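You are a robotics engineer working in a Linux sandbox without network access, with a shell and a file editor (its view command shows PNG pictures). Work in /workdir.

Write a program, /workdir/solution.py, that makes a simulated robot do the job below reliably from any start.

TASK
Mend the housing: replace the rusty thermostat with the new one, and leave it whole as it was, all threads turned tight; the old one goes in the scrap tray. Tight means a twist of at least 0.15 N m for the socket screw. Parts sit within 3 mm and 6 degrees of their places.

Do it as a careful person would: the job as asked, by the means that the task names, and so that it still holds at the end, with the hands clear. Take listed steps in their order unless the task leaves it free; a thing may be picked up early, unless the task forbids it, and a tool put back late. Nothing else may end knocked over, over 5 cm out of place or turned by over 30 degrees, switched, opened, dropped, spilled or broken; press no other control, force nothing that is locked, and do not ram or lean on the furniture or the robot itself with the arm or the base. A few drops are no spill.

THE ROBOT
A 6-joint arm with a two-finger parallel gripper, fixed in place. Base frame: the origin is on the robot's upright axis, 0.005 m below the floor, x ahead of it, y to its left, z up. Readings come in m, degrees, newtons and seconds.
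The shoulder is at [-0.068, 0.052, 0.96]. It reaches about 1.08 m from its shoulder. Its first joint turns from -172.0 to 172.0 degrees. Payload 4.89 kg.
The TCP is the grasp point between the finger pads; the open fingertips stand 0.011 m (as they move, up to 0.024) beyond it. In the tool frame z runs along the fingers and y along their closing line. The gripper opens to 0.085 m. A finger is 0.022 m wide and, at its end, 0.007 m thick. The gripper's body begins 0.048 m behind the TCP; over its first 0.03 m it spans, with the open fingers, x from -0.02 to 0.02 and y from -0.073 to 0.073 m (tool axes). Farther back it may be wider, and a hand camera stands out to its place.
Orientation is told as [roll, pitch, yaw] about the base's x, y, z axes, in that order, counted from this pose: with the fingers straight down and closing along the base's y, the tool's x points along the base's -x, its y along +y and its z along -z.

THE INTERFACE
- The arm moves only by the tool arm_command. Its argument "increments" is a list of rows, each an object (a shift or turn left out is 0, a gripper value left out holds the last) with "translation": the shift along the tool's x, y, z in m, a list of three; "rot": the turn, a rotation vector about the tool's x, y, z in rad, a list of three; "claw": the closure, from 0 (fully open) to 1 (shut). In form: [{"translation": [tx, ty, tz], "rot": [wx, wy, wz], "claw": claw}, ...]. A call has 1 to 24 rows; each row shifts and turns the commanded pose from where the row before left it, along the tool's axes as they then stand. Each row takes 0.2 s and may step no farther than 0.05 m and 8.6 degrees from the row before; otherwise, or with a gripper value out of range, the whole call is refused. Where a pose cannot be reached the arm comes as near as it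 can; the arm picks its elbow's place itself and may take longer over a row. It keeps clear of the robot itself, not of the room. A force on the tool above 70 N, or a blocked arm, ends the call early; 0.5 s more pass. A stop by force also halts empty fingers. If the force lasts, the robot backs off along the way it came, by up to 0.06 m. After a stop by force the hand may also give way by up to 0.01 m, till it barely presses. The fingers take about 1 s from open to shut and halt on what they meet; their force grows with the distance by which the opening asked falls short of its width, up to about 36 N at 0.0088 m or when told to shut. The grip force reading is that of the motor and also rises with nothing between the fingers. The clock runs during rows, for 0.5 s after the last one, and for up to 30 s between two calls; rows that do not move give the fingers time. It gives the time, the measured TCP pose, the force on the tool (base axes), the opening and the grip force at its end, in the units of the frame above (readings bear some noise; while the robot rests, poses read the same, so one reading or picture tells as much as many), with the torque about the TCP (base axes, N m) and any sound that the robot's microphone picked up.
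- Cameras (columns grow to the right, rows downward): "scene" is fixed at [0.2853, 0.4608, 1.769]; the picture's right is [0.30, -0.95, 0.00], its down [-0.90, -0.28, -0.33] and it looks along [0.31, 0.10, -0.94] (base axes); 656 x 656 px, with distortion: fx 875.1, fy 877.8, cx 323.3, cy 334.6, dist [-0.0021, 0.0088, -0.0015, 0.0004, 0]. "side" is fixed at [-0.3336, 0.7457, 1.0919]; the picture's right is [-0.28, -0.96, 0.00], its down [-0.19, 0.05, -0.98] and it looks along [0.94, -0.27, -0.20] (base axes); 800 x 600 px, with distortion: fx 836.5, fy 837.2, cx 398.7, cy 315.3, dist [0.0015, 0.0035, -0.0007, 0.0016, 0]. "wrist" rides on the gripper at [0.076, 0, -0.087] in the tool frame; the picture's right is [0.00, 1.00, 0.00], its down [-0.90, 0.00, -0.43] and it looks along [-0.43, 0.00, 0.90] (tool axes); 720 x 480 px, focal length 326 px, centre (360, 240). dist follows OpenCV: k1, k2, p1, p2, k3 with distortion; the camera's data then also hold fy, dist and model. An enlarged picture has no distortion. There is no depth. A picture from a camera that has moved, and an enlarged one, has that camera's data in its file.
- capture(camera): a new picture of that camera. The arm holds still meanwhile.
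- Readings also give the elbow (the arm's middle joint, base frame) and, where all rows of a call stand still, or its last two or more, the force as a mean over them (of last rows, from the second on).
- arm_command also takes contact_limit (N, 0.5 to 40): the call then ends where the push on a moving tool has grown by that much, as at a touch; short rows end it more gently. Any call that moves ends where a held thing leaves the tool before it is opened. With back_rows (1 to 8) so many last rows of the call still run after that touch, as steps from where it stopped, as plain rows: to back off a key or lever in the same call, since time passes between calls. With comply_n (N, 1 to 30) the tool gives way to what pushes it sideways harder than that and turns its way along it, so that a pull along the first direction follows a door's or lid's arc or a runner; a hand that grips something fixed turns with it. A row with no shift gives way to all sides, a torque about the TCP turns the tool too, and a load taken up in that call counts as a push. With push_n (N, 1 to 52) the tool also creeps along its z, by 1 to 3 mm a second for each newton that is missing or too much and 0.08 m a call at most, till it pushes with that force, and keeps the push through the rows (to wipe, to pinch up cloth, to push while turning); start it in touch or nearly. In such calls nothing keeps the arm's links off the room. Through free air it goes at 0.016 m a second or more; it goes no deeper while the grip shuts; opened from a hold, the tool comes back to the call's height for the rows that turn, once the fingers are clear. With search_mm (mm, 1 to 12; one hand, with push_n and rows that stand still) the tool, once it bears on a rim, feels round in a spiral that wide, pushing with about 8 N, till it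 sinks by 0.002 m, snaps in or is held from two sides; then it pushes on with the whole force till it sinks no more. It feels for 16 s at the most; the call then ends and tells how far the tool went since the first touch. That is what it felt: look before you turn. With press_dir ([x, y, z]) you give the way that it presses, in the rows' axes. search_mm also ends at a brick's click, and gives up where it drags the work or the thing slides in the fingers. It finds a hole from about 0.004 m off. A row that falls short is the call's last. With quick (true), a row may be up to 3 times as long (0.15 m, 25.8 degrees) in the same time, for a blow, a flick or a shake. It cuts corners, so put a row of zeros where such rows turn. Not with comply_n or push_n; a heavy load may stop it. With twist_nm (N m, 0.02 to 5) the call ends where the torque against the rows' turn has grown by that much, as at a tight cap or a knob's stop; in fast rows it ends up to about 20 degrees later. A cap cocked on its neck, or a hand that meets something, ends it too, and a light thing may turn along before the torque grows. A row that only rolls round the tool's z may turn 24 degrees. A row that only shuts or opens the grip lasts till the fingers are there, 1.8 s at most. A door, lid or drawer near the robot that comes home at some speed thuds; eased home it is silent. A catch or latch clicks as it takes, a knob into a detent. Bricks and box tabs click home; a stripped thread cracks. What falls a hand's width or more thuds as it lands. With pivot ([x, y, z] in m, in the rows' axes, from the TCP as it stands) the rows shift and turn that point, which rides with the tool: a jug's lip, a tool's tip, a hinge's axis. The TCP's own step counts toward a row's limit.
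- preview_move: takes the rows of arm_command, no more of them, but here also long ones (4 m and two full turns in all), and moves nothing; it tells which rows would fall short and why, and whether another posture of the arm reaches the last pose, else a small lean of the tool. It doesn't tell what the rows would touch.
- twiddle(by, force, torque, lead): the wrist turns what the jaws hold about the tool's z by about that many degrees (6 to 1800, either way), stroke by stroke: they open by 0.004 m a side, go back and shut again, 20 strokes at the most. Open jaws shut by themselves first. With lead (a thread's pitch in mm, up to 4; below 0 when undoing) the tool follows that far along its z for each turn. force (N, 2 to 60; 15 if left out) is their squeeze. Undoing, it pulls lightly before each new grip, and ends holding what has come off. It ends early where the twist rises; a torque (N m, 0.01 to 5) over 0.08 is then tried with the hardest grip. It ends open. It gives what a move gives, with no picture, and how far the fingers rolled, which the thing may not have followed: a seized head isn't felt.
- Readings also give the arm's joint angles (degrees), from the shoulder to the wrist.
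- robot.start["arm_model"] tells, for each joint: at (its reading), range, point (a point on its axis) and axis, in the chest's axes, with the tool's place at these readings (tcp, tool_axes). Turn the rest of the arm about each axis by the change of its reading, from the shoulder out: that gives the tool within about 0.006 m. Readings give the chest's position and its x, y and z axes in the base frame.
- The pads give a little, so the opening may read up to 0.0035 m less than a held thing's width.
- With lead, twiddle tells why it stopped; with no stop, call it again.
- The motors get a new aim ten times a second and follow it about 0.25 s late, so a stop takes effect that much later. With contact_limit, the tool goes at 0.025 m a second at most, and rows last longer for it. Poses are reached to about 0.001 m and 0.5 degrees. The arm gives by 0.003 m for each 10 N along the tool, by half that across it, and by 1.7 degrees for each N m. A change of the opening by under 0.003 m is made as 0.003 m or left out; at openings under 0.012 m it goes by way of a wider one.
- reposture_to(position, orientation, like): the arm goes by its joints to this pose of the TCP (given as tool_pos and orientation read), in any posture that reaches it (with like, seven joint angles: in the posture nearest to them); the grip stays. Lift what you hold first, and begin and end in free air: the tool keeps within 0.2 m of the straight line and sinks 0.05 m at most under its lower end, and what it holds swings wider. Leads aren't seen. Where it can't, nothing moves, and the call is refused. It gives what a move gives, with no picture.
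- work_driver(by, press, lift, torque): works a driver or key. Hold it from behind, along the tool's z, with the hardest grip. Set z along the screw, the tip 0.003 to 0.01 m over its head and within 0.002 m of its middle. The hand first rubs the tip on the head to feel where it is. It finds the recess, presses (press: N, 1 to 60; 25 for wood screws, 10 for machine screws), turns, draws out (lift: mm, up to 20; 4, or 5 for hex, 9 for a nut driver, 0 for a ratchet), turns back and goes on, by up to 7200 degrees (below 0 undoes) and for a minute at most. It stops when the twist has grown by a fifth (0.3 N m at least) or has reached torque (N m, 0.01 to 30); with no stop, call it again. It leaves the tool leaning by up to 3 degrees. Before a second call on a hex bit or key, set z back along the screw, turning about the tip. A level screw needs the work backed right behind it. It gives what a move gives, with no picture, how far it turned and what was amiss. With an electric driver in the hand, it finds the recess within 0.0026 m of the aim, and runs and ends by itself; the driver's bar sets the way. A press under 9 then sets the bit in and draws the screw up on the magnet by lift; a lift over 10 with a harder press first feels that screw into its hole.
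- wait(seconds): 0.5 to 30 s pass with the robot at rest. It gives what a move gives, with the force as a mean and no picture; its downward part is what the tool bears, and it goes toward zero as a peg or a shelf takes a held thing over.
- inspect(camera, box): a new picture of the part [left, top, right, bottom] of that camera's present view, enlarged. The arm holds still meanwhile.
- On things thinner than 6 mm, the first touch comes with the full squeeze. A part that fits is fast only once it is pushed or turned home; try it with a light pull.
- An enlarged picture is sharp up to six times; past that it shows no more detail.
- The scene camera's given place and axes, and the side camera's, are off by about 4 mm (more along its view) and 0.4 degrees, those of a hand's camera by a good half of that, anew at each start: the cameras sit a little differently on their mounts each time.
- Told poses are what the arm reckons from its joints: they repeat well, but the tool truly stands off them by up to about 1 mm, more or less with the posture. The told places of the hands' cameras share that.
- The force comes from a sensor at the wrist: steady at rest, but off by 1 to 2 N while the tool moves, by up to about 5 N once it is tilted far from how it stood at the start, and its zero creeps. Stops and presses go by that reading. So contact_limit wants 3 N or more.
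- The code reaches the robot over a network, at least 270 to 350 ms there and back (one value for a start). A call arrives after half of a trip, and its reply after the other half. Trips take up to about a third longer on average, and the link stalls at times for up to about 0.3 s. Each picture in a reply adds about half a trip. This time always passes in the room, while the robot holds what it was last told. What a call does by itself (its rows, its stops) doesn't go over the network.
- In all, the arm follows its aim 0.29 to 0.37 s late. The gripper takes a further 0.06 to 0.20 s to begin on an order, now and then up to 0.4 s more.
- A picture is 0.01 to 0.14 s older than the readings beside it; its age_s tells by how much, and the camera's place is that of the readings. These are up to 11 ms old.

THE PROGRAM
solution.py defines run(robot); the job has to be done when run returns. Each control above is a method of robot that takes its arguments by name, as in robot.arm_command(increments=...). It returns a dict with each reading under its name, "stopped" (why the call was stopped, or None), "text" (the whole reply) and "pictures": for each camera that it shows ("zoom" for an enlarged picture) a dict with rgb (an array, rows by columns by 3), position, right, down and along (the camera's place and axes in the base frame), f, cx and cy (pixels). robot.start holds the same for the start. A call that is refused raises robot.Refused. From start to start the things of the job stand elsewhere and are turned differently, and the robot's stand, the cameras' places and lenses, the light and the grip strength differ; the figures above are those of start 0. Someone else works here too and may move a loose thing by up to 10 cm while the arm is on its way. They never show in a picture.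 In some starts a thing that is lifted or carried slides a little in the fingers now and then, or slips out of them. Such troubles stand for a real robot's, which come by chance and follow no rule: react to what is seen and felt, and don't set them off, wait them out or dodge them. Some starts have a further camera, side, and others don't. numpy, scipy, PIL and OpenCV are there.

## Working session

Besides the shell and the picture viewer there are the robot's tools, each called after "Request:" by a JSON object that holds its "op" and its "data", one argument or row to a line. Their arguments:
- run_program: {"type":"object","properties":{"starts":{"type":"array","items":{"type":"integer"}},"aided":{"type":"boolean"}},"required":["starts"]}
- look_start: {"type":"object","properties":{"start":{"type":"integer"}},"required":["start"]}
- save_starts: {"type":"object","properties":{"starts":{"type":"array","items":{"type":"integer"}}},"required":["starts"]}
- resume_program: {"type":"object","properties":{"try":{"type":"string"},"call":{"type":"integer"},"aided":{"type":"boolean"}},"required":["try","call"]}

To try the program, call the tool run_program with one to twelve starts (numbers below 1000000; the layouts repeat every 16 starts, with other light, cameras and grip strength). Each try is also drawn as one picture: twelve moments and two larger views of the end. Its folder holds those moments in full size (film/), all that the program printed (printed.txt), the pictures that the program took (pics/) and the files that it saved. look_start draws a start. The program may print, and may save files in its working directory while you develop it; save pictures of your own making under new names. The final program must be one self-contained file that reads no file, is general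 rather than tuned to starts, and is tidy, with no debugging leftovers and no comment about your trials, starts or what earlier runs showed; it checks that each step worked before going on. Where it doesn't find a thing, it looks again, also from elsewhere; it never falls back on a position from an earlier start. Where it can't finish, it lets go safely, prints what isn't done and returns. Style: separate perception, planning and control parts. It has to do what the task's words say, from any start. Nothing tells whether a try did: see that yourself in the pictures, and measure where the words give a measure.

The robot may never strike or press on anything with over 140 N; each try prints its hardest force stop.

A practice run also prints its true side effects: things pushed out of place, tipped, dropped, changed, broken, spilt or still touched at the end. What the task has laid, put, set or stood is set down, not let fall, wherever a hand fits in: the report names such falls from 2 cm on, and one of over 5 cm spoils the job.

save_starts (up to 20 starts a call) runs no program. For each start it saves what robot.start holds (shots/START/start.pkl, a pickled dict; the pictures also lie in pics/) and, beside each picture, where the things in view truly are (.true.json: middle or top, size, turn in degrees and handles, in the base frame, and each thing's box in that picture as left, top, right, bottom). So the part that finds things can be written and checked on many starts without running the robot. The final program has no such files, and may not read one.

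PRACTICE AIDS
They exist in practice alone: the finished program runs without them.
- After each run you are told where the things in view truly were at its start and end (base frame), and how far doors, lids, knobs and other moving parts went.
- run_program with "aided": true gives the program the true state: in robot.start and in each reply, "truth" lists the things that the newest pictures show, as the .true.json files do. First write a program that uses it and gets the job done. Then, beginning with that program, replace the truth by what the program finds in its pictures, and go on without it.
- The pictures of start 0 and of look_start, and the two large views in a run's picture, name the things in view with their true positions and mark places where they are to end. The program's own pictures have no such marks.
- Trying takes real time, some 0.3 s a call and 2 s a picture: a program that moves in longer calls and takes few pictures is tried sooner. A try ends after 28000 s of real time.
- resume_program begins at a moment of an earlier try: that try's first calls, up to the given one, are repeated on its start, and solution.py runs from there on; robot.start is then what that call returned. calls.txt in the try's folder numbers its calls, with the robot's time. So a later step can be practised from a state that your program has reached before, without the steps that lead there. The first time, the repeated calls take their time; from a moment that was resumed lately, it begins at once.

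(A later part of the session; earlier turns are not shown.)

```bash
cd /workdir && cat src/20_planning.py src/30_control.py
```

```text
# ======================================================================================
# Planning
# ======================================================================================
# Poses of the hand have z up along the fingers and y along their closing line; the camera
# stands out toward -x.  A part's origin is at its foot, and its grip is the hand's pose there.

Step = namedtuple("Step", "pose opening", defaults=[None])
Part = namedtuple("Part", "name edges body radius grip width opening pinches")
# A place on a part's axis where it can be pinched.  The closing line is rolled about that axis
# (None where any roll will do) and slanted toward it.
Pinch = namedtuple("Pinch", "height width roll slant", defaults=[None, 0])

KEY = Part("hex key", key_edges, KEY_BODY, HANDLE_HALF[0], Pose(0.107 * UP), 2 * HANDLE_HALF[1], 0.040,
           [Pinch(0.1, 2 * HANDLE_HALF[1], 0), Pinch(0.1, 2 * HANDLE_HALF[0], 90)])
OUTLET = Part("outlet", outlet_edges, OUTLET_BODY, 0.06, Pose.upright(0.075 * UP, 90), OUTLET_NECK, 0.055,
              [Pinch(0.06, OUTLET_NECK)])
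OLD = Part("rusty thermostat", thermostat_edges, THERMOSTAT_BODY, THERMOSTAT_SEAL[0], Pose(0.066 * UP),
           BRIDGE_WIDTH, 0.030, [Pinch(0.051, BRIDGE_WIDTH, 0), Pinch(THERMOSTAT_SEAL[1], 2 * THERMOSTAT_SEAL[0])])
NEW = OLD._replace(name="new thermostat")
SCREW = Part("screw", screw_edges, SCREW_BODY, SCREW_HEAD / 2, Pose(0.0455 * UP), SCREW_HEAD, 0.020,
             [Pinch(0.024, SCREW_HEAD), Pinch(0.013, 0.008), Pinch(0.014, SCREW_LENGTH + 0.001, None, 81)])
SCREWS = {1: SCREW._replace(name="right screw"), -1: SCREW._replace(name="left screw")}
PARTS = [KEY, OUTLET, OLD, NEW, *SCREWS.values()]

TRAVEL_HEIGHT = 0.175
PINCH_LEAN = 45.0
LANDING_LEAN = 54.0
STAND_OFF = Pose(0.045 * UP)
SWING = 38.0
STROKE_LEAD = THREAD_PITCH * 2 * SWING / 360


class Terrain:
    """A map, in millimetre cells, of how high things stand on the bench; its second layer leaves out overhangs."""

    HALF = np.array([600, 400])

    def __init__(self, housing, things):
        self.housing = housing
        layers = np.zeros((2, *2 * self.HALF[::-1]), np.float32)
        clouds = [pose(solid.points) for pose, solids in things for solid in solids]
        for cloud in sorted(clouds, key=lambda cloud: cloud[:, 2].max()):
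            heights = housing.local(cloud)[:, 2]
            for layer in layers if heights.min() < EAVES else layers[:1]:
                cv2.fillConvexPoly(layer, cv2.convexHull(self.cells(cloud)), heights.max())
        self.tops = {0: np.dstack(layers)}
        self.room = cv2.distanceTransform((layers[0] == 0).astype(np.uint8), cv2.DIST_L2, 5) / 1000

    def cells(self, points):
        return np.clip(np.round(self.housing.local(points)[:, :2] * 1000) + self.HALF, 0, 2 * self.HALF - 1).astype(np.int32)

    def headroom(self, points, margin, from_aside=False):
        """How far some points could sink before one is level with something within the margin of it."""
        if margin not in self.tops:
            width = 2 * round(margin * 1000) + 1
            self.tops[margin] = cv2.dilate(self.tops[0], cv2.getStructuringElement(cv2.MORPH_ELLIPSE, (width, width)))
        x, y = self.cells(points).T
        heights = points[:, 2] - self.housing.position[2]
        return (heights - self.tops[margin][y, x, 1 * (from_aside & (heights < EAVES - margin))]).min()

    def admits(self, hand, points, margin):
        """Whether a hand can come down to its stand-off and go on to a pose along its fingers."""
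        return (self.headroom(hand(points), margin, from_aside=True) > 0.0005
                and self.headroom((hand @ STAND_OFF)(points), margin + 0.002) > 0)

    def gap(self, points):
        """The level distance from some points to the nearest thing."""
        x, y = self.cells(points).T
        return self.room[y, x].min()


def fingertip(opening):
    """How far the fingertips stand beyond the TCP; they swing on links."""
    return np.sqrt(0.0575 ** 2 - (opening / 2 - 0.0056) ** 2) - 0.0575 + FINGERTIP


def hand_points(opening):
    """Points that fill the fingers, the gripper's body, the wrist and the camera."""
    tip, side = -fingertip(opening), opening / 2
    limbs = [[(tip, -0.011, 0.011, side, side + 0.007), (tip + 0.019, -0.011, 0.011, side, side + 0.008),
              (tip + 0.05, -0.014, 0.014, side, side + 0.03)],
             [(0.048, -0.02, 0.02, 0, 0.073), (0.078, -0.04, 0.04, 0, 0.073), (0.15, -0.045, 0.045, 0, 0.045),
              (0.19, -0.06, 0.06, 0, 0.06), (0.3, -0.06, 0.06, 0, 0.06)],
             [(0.07, -0.1, -0.03, 0, 0.045), (0.12, -0.11, -0.03, 0, 0.045)]]
    return np.array([(x, y * way, z) for limb in limbs for low, high in zip(limb, limb[1:])
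                     for z, left, right, inner, outer in np.linspace(low, high, 4)
                     for x in np.linspace(left, right, 5) for y in np.linspace(inner, outer, 4) for way in (1, -1)])


def straight_steps(start, goal, bearing, stride, opening=None):
    """Steps along a line; the wrist turns the way that keeps it within half a turn of the bearing."""
    yaws = [bearing + wrapped(pose.yaw - bearing) for pose in (start, goal)]
    leans = [(Pose.upright((0, 0, 0), -pose.yaw) @ pose).turn for pose in (start, goal)]
    turning = abs(yaws[1] - yaws[0]) + np.linalg.norm(leans[1] - leans[0])
    count = int(max(np.linalg.norm(goal.position - start.position) / stride - 1e-6, turning / 8)) + 1
    return [Step(Pose.upright(start.position + t * (goal.position - start.position), yaws[0] + t * (yaws[1] - yaws[0]))
                 @ Pose.nudge(turn=leans[0] + t * (leans[1] - leans[0])), opening)
            for t in np.arange(1, count + 1) / count]


def low_routes(terrain, start, goal, bearing, points, gap):
    """Ways for the hand, with some points riding on it, to above the goal that clear things by a gap; the lowest first."""
    def profile(*stops):
        poses = [start] + [step.pose for ends in zip(stops, stops[1:]) for step in straight_steps(*ends, bearing, 0.015)]
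        given = np.array([pose.position[2] for pose in poses])
        needed = given + gap - np.array([terrain.headroom(pose(points), 0.009) for pose in poses])
        needed[[0, -1]] = np.maximum(needed, given)[[0, -1]]
        apart = np.abs(np.subtract.outer(np.arange(len(poses)), np.arange(len(poses))))
        levels = (needed - 0.02 * np.maximum(apart - 1, 0)).max(1)
        return [pose.shifted(rise * UP) for pose, rise in zip(poses, levels - given)]

    straight = straight_steps(start, goal, bearing, 0.005)
    across = np.cross(UP, goal.position - start.position)
    across /= np.linalg.norm(across) + 1e-9
    turns = [straight[int(share * len(straight))].pose.shifted(offset * across)
             for share in (0.1, 0.3, 0.5, 0.7, 0.9) for offset in (-0.08, -0.04, 0.04, 0.08)]
    routes = [profile(start, goal)]
    routes += [profile(start, turn, goal) for turn in turns if -0.17 < terrain.housing.local(turn.position)[1] < 0.02]
    ground = min(pose.position[2] for route in routes for pose in route) - 0.02
    return sorted(routes, key=lambda route: sum((pose.position[2] - ground) ** 2 for pose in route))


def pinch_choices(part, pose, terrain):
    """Ways to pinch a part that lies at a pose, as variants of the part; the best for standing it up come first."""
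    level = Pose(rotation=pose.rotation).local(UP)
    level_roll = np.degrees(np.arctan2(level[1], level[0]))
    holds = sorted(((x, bite) for x in (0, 0.004, -0.004, 0.007, -0.007) for bite in (0.01, 0.007, 0.005, 0.0035, 0.0025)),
                   key=lambda hold: -min(hold[1], 0.011 - abs(hold[0])))

    def best_hold(turned, pinch, points):
        for x, bite in holds:
            grip = turned @ Pose((x, 0, fingertip(pinch.width) - bite))
            if terrain.admits(pose @ grip, points, 0.001) and not any(
                    (grip(points) @ solid.equations[:, :3].T < -solid.equations[:, 3] - 0.001).all(1).any() for solid in part.body.solids):
                return grip, 4000 * min(bite, 0.011 - abs(x), 0.005) + 12 * terrain.admits(pose @ grip, points, 0.004)
        return None, 0

    choices = []
    for rank, pinch in enumerate(part.pinches):
        opening = min(1.25 * pinch.width + 0.006, FULL_OPENING)
        points = np.concatenate([hand_points(opening), hand_points(pinch.width)[:160]])
        rolls = level_roll + np.arange(0, 360 if pinch.slant else 180, 15) if pinch.roll is None else [pinch.roll]
        for roll, swing, side in itertools.product(rolls, range(-180, 180, 9), (0, 180)):
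            turned = Pose.upright(pinch.height * UP, roll) @ Pose(
                rotation=Rotation.from_euler("XYZ", (pinch.slant, swing, side), degrees=True).as_matrix())
            hand = pose @ turned
            grip, firmness = best_hold(turned, pinch, points) if hand.tilt < PINCH_LEAN + 2 else (None, 0)
            if grip:
                merit = (firmness - 10 * rank - max(grip.tilt - PINCH_LEAN, 0) - 0.2 * grip.tilt - hand.tilt ** 2 / 300
                         - 40 * abs(hand.rotation[2, 1]) - 0.02 * abs(wrapped(hand.yaw - terrain.housing.yaw - 90)))
                choices.append((merit, part._replace(grip=grip, width=pinch.width, opening=opening, edges=None)))
    return [choice for _, choice in sorted(choices, key=lambda pair: -pair[0])]


def nudges(part, pose, terrain):
    """Ways to push a part into the open with the shut fingers, the best first: the hand's first pose and its shift."""
    corners, points = pose(corners_of(part.body.solids)), hand_points(0)
    low, high = corners[:, 2].min(), corners[:, 2].max()
    choices = []
    for bearing, push in itertools.product(range(0, 360, 30), (0.024, 0.012)):
        course = Pose.upright(pose(part.pinches[0].height * UP) * (1, 1, 0), terrain.housing.yaw + bearing)
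        way = course.rotation[:, 0]
        if not all(-0.003 < terrain.headroom(corners + share * push * way, 0, from_aside=True) < 0.019 for share in (0.3, 0.6, 1)):
            continue
        openness = sum(terrain.headroom(corners + push * way, margin) > -0.003 for margin in (0.001, 0.004, 0.009, 0.015))
        for yaw, lean in itertools.product(range(0, 360, 45), (0, 22, 44)):
            for share, aside in itertools.product((0.25, 0.5, 0.75), (0, 0.006, -0.006)):
                level = low + share * (high - low)
                hand = Pose.upright((0, aside, 0), yaw) @ Pose.nudge(turn=(0, lean, 0)) @ Pose(FINGERTIP * UP)
                hand = hand.shifted((level - hand(points)[:, 2].min()) * UP)
                front = hand(points)[hand(points)[:, 2] < high + 0.004, 0].max()
                start = course @ hand.shifted((course.local(corners[corners[:, 2] > level])[:, 0].min() - front - 0.004, 0, 0))
                shift = (push + 0.004) * way
                if all(terrain.admits(start.shifted(part_way * shift), points, 0.001) for part_way in (0, 0.5, 1)):
                    choices.append((openness + 40 * push - lean / 44 - share, start, shift))
                    break
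    return [choice[1:] for choice in sorted(choices, key=lambda choice: -choice[0])]


def can_stand(part, held):
    """Whether the hand can lean far enough to stand a held part on its foot."""
    return held.tilt < LANDING_LEAN + part.body.steady


def landings(part, held, spot):
    """Poses in which to set a held part on a spot, the best first: on its foot if that can be, else on its side."""
    axis = held.rotation[:, 2]
    wanted = np.degrees(np.arctan2(-axis[0], axis[2]))
    lengthwise = abs(axis[1]) > 0.7
    if not lengthwise and not can_stand(part, held):
        wanted -= np.sign(wanted) * part.body.toppled
    leans = np.clip(wanted, -LANDING_LEAN, LANDING_LEAN) + np.arange(-108, 109, 6)
    for lean in sorted(leans[np.abs(leans) <= LANDING_LEAN], key=lambda lean: abs(lean - wanted)):
        for turn in (0, -90, 90) if lengthwise else (-90, 90, 0):
            pose = Pose.upright((0, 0, 0), np.degrees(np.arctan2(spot[1], spot[0])) + turn) @ Pose.nudge(turn=(0, lean, 0)) @ held
            yield pose.shifted(spot - (*pose(part.body.height / 2 * UP)[:2], pose(corners_of(part.body.solids))[:, 2].min()))


def free_place(terrain, points, room, near):
    """A place on the bench in front of the housing that leaves room round some points."""
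    places = [terrain.housing @ Pose((x, y, 0)) for x in np.arange(-0.25, 0.26, 0.01) for y in np.arange(-0.16, -0.105, 0.01)]
    return max(places, key=lambda place: min(terrain.gap(place(points)), room) - 0.03 * np.linalg.norm(place.position - near))


def roll_steps(middle, first, last, rise=(0.0, 0.0)):
    """Steps that roll the hand about its own axis between two angles, rising as it goes."""
    return [Step(middle @ Pose.upright((rise[0] + t * (rise[1] - rise[0])) * UP, first + t * (last - first)))
            for t in (0.31, 0.62, 0.93, 1, 1)]


def stroke_steps(middle, way, pull=0.0, squeeze=0.005):
    """The two halves of a finger stroke on a screw head: shut and turn, then open and swing back.

    way is 1 to undo and -1 to do up.  The swing is kept short of the outlet's neck.
    """
    rise = way * STROKE_LEAD + pull
    first, last = -way * SWING, way * SWING
    turn = [Step(middle @ Pose.upright((0, 0, 0), first), SCREW.width - squeeze)]
    turn += roll_steps(middle, first, last, (0, rise))
    return turn, [Step(turn[-1].pose, SCREW.opening)] + roll_steps(middle, last, first, (rise, 0))


def facing(pose, yaw):
    """The pose of a part that is alike at both ends, or its half turn if that is nearer to the yaw."""
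    return pose @ Pose.upright((0, 0, 0), 180 * (abs(wrapped(pose.yaw - yaw)) > 90))


# ======================================================================================
# Control
# ======================================================================================

class Arm:
    """Moves the hand, and keeps the pose that the robot was last told to take."""

    TOOL_AXES = np.array([-1.0, 1.0, -1.0])

    def __init__(self, robot):
        self.robot = robot
        self.reading = robot.start
        self.aim, self.aim_readings = self.pose, 3
        self.mount_error = Pose()
        self.lens = View(robot.capture(camera="wrist")["pictures"]["wrist"])
        self.mount = self.pose.inverse() @ self.lens.told

    @property
    def pose(self):
        turn = Rotation.from_euler("xyz", self.reading["orientation"], degrees=True)
        return Pose(self.reading["tool_pos"], turn.as_matrix())

    @property
    def bearing(self):
        return self.reading["joint angles"][0]

    @property
    def opening(self):
        return self.reading["gripper_width"]

    @property
    def twist(self):
        return self.reading["ft_torque"][2]

    def holds(self, part):
        return -0.004 < self.opening - part.width < 0.002

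    def row(self, before, step):
        change = before.inverse() @ step.pose
        row = {"translation": np.round(self.TOOL_AXES * change.position, 7).tolist(),
               "rot": np.round(self.TOOL_AXES * np.radians(change.turn), 7).tolist()}
        if step.opening is not None:
            row["claw"] = float(np.clip(1 - step.opening / FULL_OPENING, 0, 1))
        return row

    def forget_aim(self):
        self.aim, self.aim_readings = self.pose, 1

    def follow(self, steps, **options):
        """Go through the steps; gives why the robot stopped on the way, or None."""
        for first in range(0, len(steps), 24):
            part = steps[first:first + 24]
            poses = [self.aim] + [step.pose for step in part]
            self.reading = self.robot.arm_command(increments=list(map(self.row, poses, part)), **options)
            self.aim = poses[-1]
            stopped = self.reading["stopped"]
            if stopped:
                self.aim = self.pose
                if "row's line" not in stopped:
                    self.forget_aim()
                if "left the tool" in stopped:
                    raise Dropped("a part slipped out of the fingers")
                return stopped
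            if "out of reach" in self.reading["text"]:
                self.forget_aim()
                raise OutOfReach("a place is out of the arm's reach")
        return None

    def steps_through(self, goals, stride, opening=None):
        return [step for start, goal in zip((self.aim, *goals), goals)
                for step in straight_steps(start, goal, self.bearing, stride, opening)]

    def can_reach(self, *goals):
        steps = self.steps_through(goals, 0.1)
        steps = steps[::-1 - len(steps) // 24][::-1]
        rows = list(map(self.row, [self.aim] + [step.pose for step in steps], steps))
        return "fall short" not in self.robot.preview_move(increments=rows)["text"]

    def move(self, *goals, stride=0.035, opening=None):
        """Go through free air.  Readings scatter about the aim, so their running mean corrects it."""
        for route in (goals, goals[-1:]):
            stopped = self.follow(self.steps_through(route, stride, opening))
            if stopped:
                raise Trouble(f"the arm was stopped on its way ({stopped})")
            error = self.aim.inverse() @ self.pose
            if np.linalg.norm(error.position) < 0.004 and np.linalg.norm(error.turn) < 2:
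                self.aim_readings = min(self.aim_readings + 1, 5)
                self.aim = self.aim @ Pose.nudge(error.position / self.aim_readings, error.turn / self.aim_readings)
                return
            self.forget_aim()
        raise Trouble("the hand did not get to where it was sent")

    def feel(self, shift, limit=4.0, stride=0.001):
        """Go slowly in a straight line; tells whether something was in the way."""
        start = self.aim
        stopped = self.follow(self.steps_through([start.shifted(shift)], stride), contact_limit=limit)
        if stopped and "row's line" in stopped:
            self.aim = start.shifted(shift * ((self.pose.position - start.position) @ shift) / (shift @ shift))
        return bool(stopped)

    def ease_in(self):
        """Push lightly and feel round till the held part sinks into its seat."""
        down = self.TOOL_AXES * (-UP @ self.aim.rotation)
        self.follow([Step(self.aim)] * 4, push_n=8, search_mm=3, press_dir=down.tolist())
        self.forget_aim()

    def is_fenced_in(self):
        """Whether the held part meets a wall close by on both sides."""
        middle, touches = self.aim.shifted(0.003 * UP), []
        for way in (1, -1):
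            self.follow([Step(middle)])
            touches.append(self.feel(0.008 * way * middle.rotation[:, 1]))
        self.follow([Step(middle), Step(middle.shifted(-0.001 * UP))])
        return all(touches)

    def wring(self, axis, angle, twist):
        """Turn slowly about a frame's z axis; tells whether that twist was met."""
        steps = [Step(axis @ Pose.upright((0, 0, 0), turn) @ axis.inverse() @ self.aim)
                 for turn in np.linspace(0, angle, 25)[1:]]
        return "torque" in (self.follow(steps, twist_nm=twist) or "")

    def set_fingers(self, opening):
        for _ in range(3):
            with contextlib.suppress(Dropped):
                self.follow([Step(self.aim, opening), Step(self.aim), Step(self.aim)])
                return

    def drive(self, **options):
        self.reading = self.robot.work_driver(**options)
        self.forget_aim()

    def look(self, points=None):
        """A picture from the hand camera, enlarged on some points if they are given."""
        if points is None:
            picture = self.robot.capture(camera="wrist")["pictures"]["wrist"]
        else:
            self.lens.pose = self.pose @ self.mount @ self.mount_error
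            pixels = self.lens.project(points)
            low = np.clip(pixels.min(0) - 12, 0, self.lens.size - 40)
            high = np.clip(pixels.max(0) + 12, low + 40, self.lens.size)
            picture = self.robot.inspect(camera="wrist", box=[int(edge) for edge in (*low, *high)])["pictures"]["zoom"]
        return View(picture, self.mount_error, self.pose, self.opening)

    def look_from_above(self):
        return View(self.robot.capture(camera="scene")["pictures"]["scene"])
```

```bash
cd /workdir && cat src/10_perception.py | head -420
```

```text
# ======================================================================================
# Perception
# ======================================================================================

class View:
    """A picture with the camera that took it and, for the hand camera, the hand in front of it."""

    def __init__(self, picture, mount_error=Pose(), hand=None, opening=FULL_OPENING, shrink=1):
        self.picture, self.mount_error, self.hand, self.opening = picture, mount_error, hand, opening
        u, _, v = np.linalg.svd(np.column_stack([picture[k] for k in ("right", "down", "along")]))
        self.told = Pose(picture["position"], u @ v)
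        self.pose = self.told @ mount_error
        self.focal = np.array([picture["f"], picture.get("fy", picture["f"])], float) / shrink
        self.centre = np.array([picture["cx"], picture["cy"]], float) / shrink - 0.5
        rgb = cv2.resize(np.asarray(picture["rgb"], np.float32), None, None, 1 / shrink, 1 / shrink, cv2.INTER_AREA)
        if picture.get("dist") is not None:
            matrix = np.diag([*self.focal, 1.0])
            matrix[:2, 2] = self.centre
            rgb = cv2.undistort(rgb, matrix, np.asarray(picture["dist"], float))
        self.size = np.array(rgb.shape[1::-1])
        self.colours = cv2.GaussianBlur(rgb, (0, 0), 0.8)
        red, green, blue = cv2.split(self.colours)
        light = (red + green + blue) / 3
        self.channels = {
            "light": light,
            "green": green,
            "red": red - green,
            "redness": (red - green) / (light + 20),
            "yellowness": (np.minimum(red, green) - blue) / (light + 20),
        }

    def coarser(self, point, pixel):
        """The view, shrunk till a pixel has about that size at the point."""
        shrink = round(pixel * self.focal[0] / np.linalg.norm(point - self.pose.position))
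        return View(self.picture, self.mount_error, self.hand, self.opening, max(shrink, 1))

    def project(self, points):
        seen = self.pose.local(points)
        return seen[..., :2] / np.maximum(seen[..., 2:], 1e-3) * self.focal + self.centre

    def on_level(self, pixels, z):
        flat = (np.asarray(pixels, float) - self.centre) / self.focal
        rays = np.concatenate([flat, np.ones_like(flat[..., :1])], -1) @ self.pose.rotation.T
        return self.pose.position + rays * (z - self.pose.position[2]) / np.minimum(rays[..., 2:], -1e-3)

    def shows(self, points):
        """Which of the points lie in the picture and not behind a finger."""
        pixels = self.project(points)
        inside = ((pixels >= 3) & (pixels < self.size - 3)).all(-1)
        if self.hand is None:
            return inside
        eye = self.hand.local(self.pose.position)
        rays = self.hand.local(points) - eye
        share = (-0.011 - eye[0]) / np.maximum(rays[..., 0], 1e-6)
        passing = eye + share[..., None] * rays
        return inside & ((share > 1) | (passing[..., 2] < -FINGERTIP) | (np.abs(passing[..., 1]) < self.opening / 2))

    def sample(self, channel, pixels):
        return map_coordinates(self.channels[channel], [pixels[..., 1], pixels[..., 0]], order=1, mode="nearest")

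    def at(self, channel, points):
        return self.sample(channel, self.project(points))


# An edge runs anticlockwise seen from above.  Its sign tells whether the channel is higher (1)
# or lower (-1) on the inner side, or either (0); in that case it may name several channels.
Edge = namedtuple("Edge", "points tangents channel sign")
Fit = namedtuple("Fit", "pose support")


def arc(middle, radius, channel, sign, count=32, span=(0, 360)):
    angles = np.radians(span[0] + (np.arange(count) + 0.5) * (span[1] - span[0]) / count)
    out = np.column_stack([np.cos(angles), np.sin(angles), np.zeros(count)])
    return Edge(np.add(middle, radius * out), np.cross(UP, out), channel, sign)


def segment(start, end, channel, sign, count=16):
    way = np.subtract(end, start)
    points = start + np.linspace(0.06, 0.94, count)[:, None] * way
    return Edge(points, np.tile(way / np.linalg.norm(way), (count, 1)), channel, sign)


def rectangle(middle, half, channel, sign, count=16):
    corners = [np.add(middle, (x * half[0], y * half[1], 0)) for x, y in ((1, -1), (1, 1), (-1, 1), (-1, -1))]
    return polygon(corners, channel, sign, count)


def points_of(edges):
    return np.concatenate([edge.points for edge in edges])


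def polygon(corners, channel, sign, count):
    return [segment(corners[i - 1], corners[i], channel, sign, count) for i in range(len(corners))]


def flange_edges(z, inset, channel, sign):
    """The outlet's flange: a disc joined by straight flanks to an ear round each screw."""
    disc, ear = 0.036 - inset, 0.012 - inset
    edges = []
    for side in (1, -1):
        hub, tip = np.array([0, 0, z]), np.array([side * SCREW_SPACING, 0, z])
        ahead, behind = (side * np.array([0.5, y * 0.75 ** 0.5, 0]) for y in (1, -1))
        facing = 90 - 90 * side
        edges += [arc(tip, ear, channel, sign, 10, (facing - 60, facing + 60)),
                  arc(hub, disc, channel, sign, 8, (facing + 60, facing + 120)),
                  segment(tip + ear * ahead, hub + disc * ahead, channel, sign, 10),
                  segment(hub + disc * behind, tip + ear * behind, channel, sign, 10)]
    return edges


PLATE_EDGES = (rectangle((0, 0, PLATE_EDGE_Z), PLATE_HALF, "red", 1, 20)
               + [arc(bolt, BOLT_RADIUS, "red", -1, 16) for bolt in PLATE_BOLTS])
STAND_EDGES = (rectangle(STAND_MIDDLE, STAND_HALF, "green", -1, 20)[::2]
               + [arc(bolt, BOLT_RADIUS, "light", 1, 20) for bolt in STAND_BOLTS])
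HOUSING_EDGES = PLATE_EDGES + [arc((0, 0, OUTLET_SEAT + OUTLET_HEIGHT), OUTLET_BORE, "light", -1, 40)]
BORE_EDGES = [arc((0, 0, OUTLET_HEIGHT), OUTLET_BORE, "light", -1, 40)]
FLANGE_EDGES = flange_edges(OUTLET_FLANGE - 0.0022, 0, "red", 1)
SEAL_EDGES = [arc((0, 0, THERMOSTAT_DISC[1]), THERMOSTAT_DISC[0], "light", 1, 48),
              arc((0, 0, THERMOSTAT_SEAL[1]), THERMOSTAT_SEAL[0], "light", -1, 48)]


def thermostat_edges(eye):
    """The thermostat's seal and the top of its bridge."""
    return SEAL_EDGES + bridge_edges()[:4]


def outlet_edges(eye):
    """The outlet's bore, and both edges of the chamfers on its screw holes and on the flange's near side."""
    holes = [arc((x, 0, OUTLET_FLANGE - depth), 0.0054 - depth, "light", sign, 24)
             for x in (-SCREW_SPACING, SCREW_SPACING) for depth, sign in ((0, -1), (0.0009, 0))]
    rim = flange_edges(OUTLET_FLANGE, 0.0012, "light", 1) + flange_edges(OUTLET_FLANGE - 0.0012, 0, "light", 0)
    toward = eye[:2] / (np.linalg.norm(eye[:2]) + 1e-9)
    return BORE_EDGES + holes + [edge for edge in rim if edge.points[:, :2].mean(0) @ toward > -0.012]


def screw_edges(eye):
    """The screw's socket, head and shank as the eye sees them; its tip is the origin."""
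    facing = np.degrees(np.arctan2(eye[1], eye[0]))
    flank = Pose.upright((0, 0, 0), facing)((0, 0.00405, 0))
    return [arc((0, 0, SCREW_LENGTH), 0.00372, "light", -1, 24),
            arc((0, 0, 0.0267), 0.00568, "light", 1, 12, (facing - 70, facing + 70)),
            arc((0, 0, 0.02785), 0.00616, "light", 0, 10, (facing + 130, facing + 230)),
            arc((0, 0, 0.01983), 0.0065, "light", -1, 8, (facing - 30, facing + 30)),
            arc((0, 0, 0.0017), 0.00405, "light", 1, 20, (facing - 70, facing + 70)),
            segment(0.012 * UP - flank, 0.002 * UP - flank, "light", 1, 5),
            segment(0.002 * UP + flank, 0.012 * UP + flank, "light", 1, 5)]


def key_edges(eye):
    """The outline of the key's handle, a rounded bar, as the eye sees it; the key's tip is the origin."""
    signs = np.array([(x, y, z) for x in (1, -1) for y in (1, -1) for z in (1, -1)])
    core = signs * np.subtract(HANDLE_HALF, HANDLE_ROUNDING) + (KEY_LENGTH - HANDLE_HALF[2]) * UP
    seen = Rotation.align_vectors([UP], [eye - core.mean(0)])[0].apply(core - eye)
    ring = core[cv2.convexHull((seen[:, :2] / -seen[:, 2:]).astype(np.float32), returnPoints=False)[:, 0]]
    edges = []
    for start, end in zip(ring, np.roll(ring, -1, 0)):
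        length = np.linalg.norm(end - start)
        out = np.cross(end - start, eye - start)
        lift = np.cross(out, end - start) * HANDLE_ROUNDING ** 2 / (out @ out)
        out = lift + out / np.linalg.norm(out) * np.sqrt(max(HANDLE_ROUNDING ** 2 - lift @ lift, 0))
        edges.append(segment(start + out, end + out, "red", 1, 40 if length > 0.03 else 12))
    return edges


def match_edge(view, pose, edge, reach):
    """Seek the edge across its expected course: pixels found, normals, and which of them count."""
    pixels = view.project(pose(edge.points))
    along = view.project(pose(edge.points + 1e-4 * edge.tangents)) - pixels
    along /= np.linalg.norm(along, axis=1, keepdims=True) + 1e-12
    normals = np.column_stack([-along[:, 1], along[:, 0]])
    steps = np.arange(-reach - 1, reach + 1.01, 0.5)
    probes = pixels[:, None] + steps[None, :, None] * normals[:, None]
    probes = np.array([probes + k * along[:, None] for k in (-1.5, 0, 1.5)])
    profiles = np.array([view.sample(channel, probes).mean(0) for channel in edge.channel.split()])
    drops = profiles[..., :-2] - profiles[..., 2:]
    drop = drops[0] * edge.sign if edge.sign else np.linalg.norm(drops, axis=0)
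    best = np.argmax(drop[:, 1:-1], 1) + 1
    before, peak, after = (drop[np.arange(len(best)), best + k] for k in (-1, 0, 1))
    found = (peak > 2.5) & (peak >= before) & (peak >= after) & view.shows(pose(edge.points))
    offsets = steps[best + 1] + found * 0.25 * (before - after) / np.minimum(before - 2 * peak + after, -1e-6)
    return pixels + offsets[:, None] * normals, normals, found


def fit_edges(sightings, arrange, spread, reaches):
    """Lay model edges on pictures.

    sightings: pairs of a view and the edges that it should show.  arrange: gives the model's pose
    for a vector of corrections, whose likely sizes are in spread.  reaches: search widths in pixels.
    """
    spread = np.array(spread, float)
    clouds = [points_of(edges) for _, edges in sightings]

    def misses(scaled):
        pose = arrange(scaled * spread)
        return np.concatenate([((view.project(pose(cloud)) - pixels) * normals).sum(1)[found]
                               for (view, _), cloud, (pixels, normals, found) in zip(sightings, clouds, matches)])

    def costs(scaled):
        miss = misses(scaled)
        return np.concatenate([np.sign(miss) * softness * np.sqrt(np.log1p((miss / softness) ** 2)), scaled])

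    best = np.zeros(len(spread))
    for reach in reaches:
        pose, softness = arrange(best * spread), reach / 4
        matches = [[np.concatenate(part) for part in zip(*(match_edge(view, pose, edge, reach) for edge in edges))]
                   for view, edges in sightings]
        best = least_squares(costs, best, method="lm", max_nfev=12 * len(best) + 12).x
    pose = arrange(best * spread)
    shown = sum(view.shows(pose(cloud)).sum() for (view, _), cloud in zip(sightings, clouds))
    return Fit(pose, (np.abs(misses(best)) < 1.3).sum() / max(shown, 0.5 * sum(map(len, clouds))))


def fit_upright(sightings, guess, spread, reaches):
    """Refine the place of an upright thing; spread is that across, in height and in yaw."""
    def arrange(change):
        return guess @ Pose.upright(change[:3], change[3])

    return fit_edges(sightings, arrange, (spread[0], *spread), reaches)


def blobs(mask, least, closing=5):
    """The outlines of the patches in a mask, the largest first."""
    mask = cv2.morphologyEx(mask.astype(np.uint8), cv2.MORPH_CLOSE, np.ones((closing, closing), np.uint8))
    outlines, _ = cv2.findContours(mask, cv2.RETR_EXTERNAL, cv2.CHAIN_APPROX_NONE)
    return [o[:, 0].astype(float) for o in sorted(outlines, key=cv2.contourArea, reverse=True)
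            if cv2.contourArea(o) >= least]


def bounding_box(points):
    """Middle, side lengths and yaw of the smallest level rectangle round some points."""
    middle, sides, yaw = cv2.minAreaRect((points[:, :2] * 1000).astype(np.float32))
    return np.array([*np.divide(middle, 1000), points[0, 2]]), np.divide(sides, 1000), yaw


def plate_guesses(view, outline):
    """The poses at which a red patch would be the base plate, seen whole along one side."""
    eye = view.pose.position
    middle, sides, yaw = bounding_box(view.on_level(outline, eye[2] - 1.0))
    for quarter in range(4):
        seen = np.roll(sides, quarter) / 2 + 1e-6
        for scale in PLATE_HALF / seen:
            frame = Pose.upright(eye + scale * (middle - eye) - PLATE_EDGE_Z * UP, yaw + 90 * quarter)
            for way in (1, -1):
                yield frame @ Pose((*(way * (PLATE_HALF - scale * seen)), 0))


def housing_likeness(view, pose):
    """How well the colours agree with a red plate, its bright bolts and the dark stand beside it."""
    def border(margin):
        return points_of(rectangle((0, 0, PLATE_EDGE_Z), np.add(PLATE_HALF, margin), "red", 1))

    def share_red(points):
        return np.mean(view.at("redness", pose(points)) > 0.15)

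    stand = view.at("light", pose(points_of(rectangle(STAND_MIDDLE, (0.04, 0.03), "light", 1))))
    bolts = view.at("light", pose(STAND_BOLTS))
    return (share_red(border(-0.004)) - share_red(border(0.007)) - 0.3 * share_red(PLATE_BOLTS)
            + 0.2 * np.mean(stand < 0.6 * bolts.max()) + 0.3 * share_red([(*KEY_SLEEVE, STAND_TOP + KEY_LENGTH - 0.008)]))


def find_housing(view):
    """The housing's frame to about a centimetre from one picture, or None."""
    red = view.channels["redness"] > 0.15 + np.maximum(view.channels["yellowness"], 0)
    guesses = [guess for outline in blobs(red, 250)[:12] for guess in plate_guesses(view, outline)]
    guesses.sort(key=lambda guess: -housing_likeness(view, guess))
    fits = [fit_upright([(view, PLATE_EDGES + STAND_EDGES)], guess, (0.05, 0.1, 5), (6, 3, 2)) for guess in guesses[:6]]
    fits = [fit for fit in fits if fit.support > 0.5 and housing_likeness(view, fit.pose) > 0.6]
    return max(fits, key=lambda fit: fit.support).pose if fits else None


def calibrate(sightings, housing, level_known=False):
    """Fit the housing's frame and the error of the hand camera's mount to views from several sides."""
    def arrange(change):
        error = Pose.nudge(change[4:7], change[7:])
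        for view, _ in sightings:
            view.pose = view.told @ error
        return housing @ Pose.upright(change[:3], change[3])

    spread = (0.01, 0.01, 0.0001 if level_known else 0.01, 2) + (0.0015,) * 3 + (0.15,) * 3
    fit = fit_edges(sightings, arrange, spread, (28, 16, 8, 4, 3))
    view = sightings[0][0]
    return fit, view.told.inverse() @ view.pose


def find_tray(view, bench):
    """The yellow tray's frame on the bench, or None."""
    for outline in blobs(view.channels["yellowness"] > 0.4, 400):
        middle, sides, yaw = bounding_box(view.on_level(outline, bench + 0.7 * TRAY_RIM))
        if np.abs(np.sort(sides)[::-1] / 2 - TRAY_HALF).max() < 0.016:
            return Pose.upright((*middle[:2], bench), yaw + 90 * (sides[1] > sides[0]))
    return None


def level_grid(frame, half, z, step):
    """A level lattice of points about a frame's origin."""
    x, y = np.meshgrid(np.arange(-half[0], half[0], step), np.arange(-half[1], half[1], step))
    return frame(np.stack([x, y, np.full_like(x, z)], -1))


def peaks(grid, score, least, apart, count):
    """The points of a lattice with the highest scores, no two of them close together."""
    places = []
    while len(places) < count and score.max() > least:
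        places.append(grid[np.unravel_index(np.argmax(score), score.shape)])
        score = score * (np.linalg.norm((grid - places[-1]) * (1, 1, 0.4), axis=-1) > apart)
    return places


def ring_places(view, frame, half, z, dark, bright, count=4, step=0.001):
    """Where a level ring of radius dark is darker, all the way round, than one of radius bright."""
    grid = level_grid(frame, half, z, step)
    level = np.log(view.at("light", grid) + 15)
    score = np.zeros_like(level)
    for angle in np.radians(np.arange(0, 360, 15)):
        def ring(radius):
            shift = np.round(radius / step * np.array([np.sin(angle), np.cos(angle)])).astype(int)
            return np.roll(level, shift, (0, 1))
        score += np.clip(ring(bright) - ring(dark), -0.5, 0.5) / 12
    return [place - z * UP for place in peaks(grid, score * view.shows(grid), 0.35, 0.015, count)]


def rustiness(view, pose):
    disc = arc((0, 0, THERMOSTAT_DISC[1]), 0.021, "redness", 1).points
    return float(np.median(view.at("redness", pose(disc))))


def find_thermostat(view, frame, half, rusty):
    """The rusty or the new thermostat, standing near a frame's origin and at its height, or None."""
    places = ring_places(view, frame, half, THERMOSTAT_DISC[1], 0.0259, 0.0215)
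    fits = [fit_upright([(view, SEAL_EDGES)], Pose(place), (0.005, 0.002, 1), (6, 3)) for place in places]
    fits = [fit for fit in fits if fit.support > 0.55 and (rustiness(view, fit.pose) > 0.25) == rusty]
    return turned_to_fit(view, max(fits, key=lambda fit: fit.support).pose, bridge_edges(), 180) if fits else None


def bridge_edges():
    """The thermostat's bridge: a flat top with a sloping leg at each end."""
    top, foot, side = THERMOSTAT_HEIGHT, THERMOSTAT_DISC[1] + 0.001, BRIDGE_WIDTH / 2 - 0.0001
    edges = rectangle((0, 0, top), (0.009, side), "light", 0, 8)
    for end in (1, -1):
        edges += [segment((end * 0.009, y, top), (end * 0.0222, y, foot), "light", 0, 8) for y in (side, -side)]
    return edges


def turned_to_fit(view, pose, edges, period):
    """The pose, turned about its upright so that the picture shows the edges most strongly."""
    points = points_of(edges)
    tangents = np.concatenate([edge.tangents for edge in edges])

    def strength(trial):
        pixels = view.project(trial(points))
        along = view.project(trial(points + 1e-4 * tangents)) - pixels
        across = 1.5 * along[:, ::-1] * (1, -1) / (np.linalg.norm(along, axis=1, keepdims=True) + 1e-12)
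        channel = edges[0].channel
        return np.sqrt(np.abs(view.sample(channel, pixels + across) - view.sample(channel, pixels - across))).sum()

    return max((pose @ Pose.upright((0, 0, 0), yaw) for yaw in np.arange(-period / 2, period / 2)), key=strength)


def find_outlet(view, frame, half):
    """The outlet, standing near a frame's origin and at its height, or None."""
    fits = []
    for place in ring_places(view, frame, half, OUTLET_HEIGHT, OUTLET_BORE - 0.002, OUTLET_BORE + 0.0012):
        bore = fit_upright([(view, BORE_EDGES)], Pose(place, frame.rotation), (0.005, 0.001, 1), (8, 3))
        if bore.support > 0.6:
            turned = turned_to_fit(view, bore.pose, FLANGE_EDGES, 180)
            edges = outlet_edges(turned.local(view.pose.position))
            fits.append(fit_upright([(view, edges)], turned, (0.005, 0.001, 3), (6, 3, 2)))
    fits = [fit for fit in fits if fit.support > 0.5]
    return max(fits, key=lambda fit: fit.support).pose if fits else None


def check_place(view, edges_of, pose):
    """Fit a thing that should be standing at about a pose."""
    edges = edges_of(pose.local(view.pose.position))
    return max((fit_upright([(view, edges)], pose, (0.003, 0.002, 3), reaches) for reaches in ((6, 3), (16, 8, 3))),
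               key=lambda fit: fit.support)


def fit_held(view, edges_of, held):
    """The pose in the hand of a thing between the fingers, which may have slid or swung on the pads."""
    pinch = Pose((0, 0, -0.016))

    def refined(start, reaches):
        def arrange(change):
            return view.hand @ pinch @ Pose.nudge(change[:3], change[3:]) @ pinch.inverse() @ start

        edges = edges_of((view.hand @ start).local(view.pose.position))
        fit = fit_edges([(view, edges)], arrange, (0.005, 0.0005, 0.005, 0.1, 8, 1), reaches)
        return Fit(view.hand.inverse() @ fit.pose, fit.support)

    slides = [(x, 0, 0) for x in (0, -0.003, 0.003, -0.007, 0.007)] + [(0, 0, -0.011)]
    starts = [pinch @ Pose.nudge(slide, (0, swing, 0)) @ pinch.inverse() @ held
              for slide in slides for swing in (0, -6, 6, -13, 13)]
    fits = [refined(held, (4, 3))] + [refined(start, (18, 8, 3)) for start in starts]
    return refined(max(fits, key=lambda fit: fit.support).pose, (3, 2))


def changes(before, after, bench):
    """How surely each pixel of a picture differs from an earlier picture taken from about the same place."""
    pixels = np.stack(np.meshgrid(*map(np.arange, after.size)), -1)
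    source = before.project(after.on_level(pixels, bench + 0.02)).astype(np.float32)
    old = np.log(cv2.remap(before.colours, source, None, cv2.INTER_LINEAR, borderMode=cv2.BORDER_REPLICATE) + 25)
    new = np.log(after.colours + 25)
    new -= np.median(new - old, (0, 1))
    gaps = []
    for shift in np.ndindex(3, 3):
        gap = new - (old + np.roll(old, np.subtract(shift, 1), (0, 1))) / 2
        grey = gap.mean(-1)
        gaps.append(np.maximum(grey, -0.6 * grey) + 2.5 * np.linalg.norm(gap - grey[..., None], axis=-1))
    return np.clip((np.min(gaps, 0) - 0.1) / 0.12, 0, 1).astype(np.float32)



def changed_places(earlier, later, housing, size, count=5):
    """Where two rounds of pictures show that a thing of some size has come or gone, the likeliest first."""
    grid = np.array([level_grid(housing @ Pose((0, -0.04, 0)), (0.42, 0.23), z, 0.003) for z in np.arange(0.006, 0.1, 0.01)])
    total, seen = 0.0, 0.5
    for before, after in zip(earlier, later):
        after.channels["change"] = np.sqrt(cv2.GaussianBlur(changes(before, after, housing.position[2]), (0, 0), 200 * size))
        shown = after.shows(grid)
```

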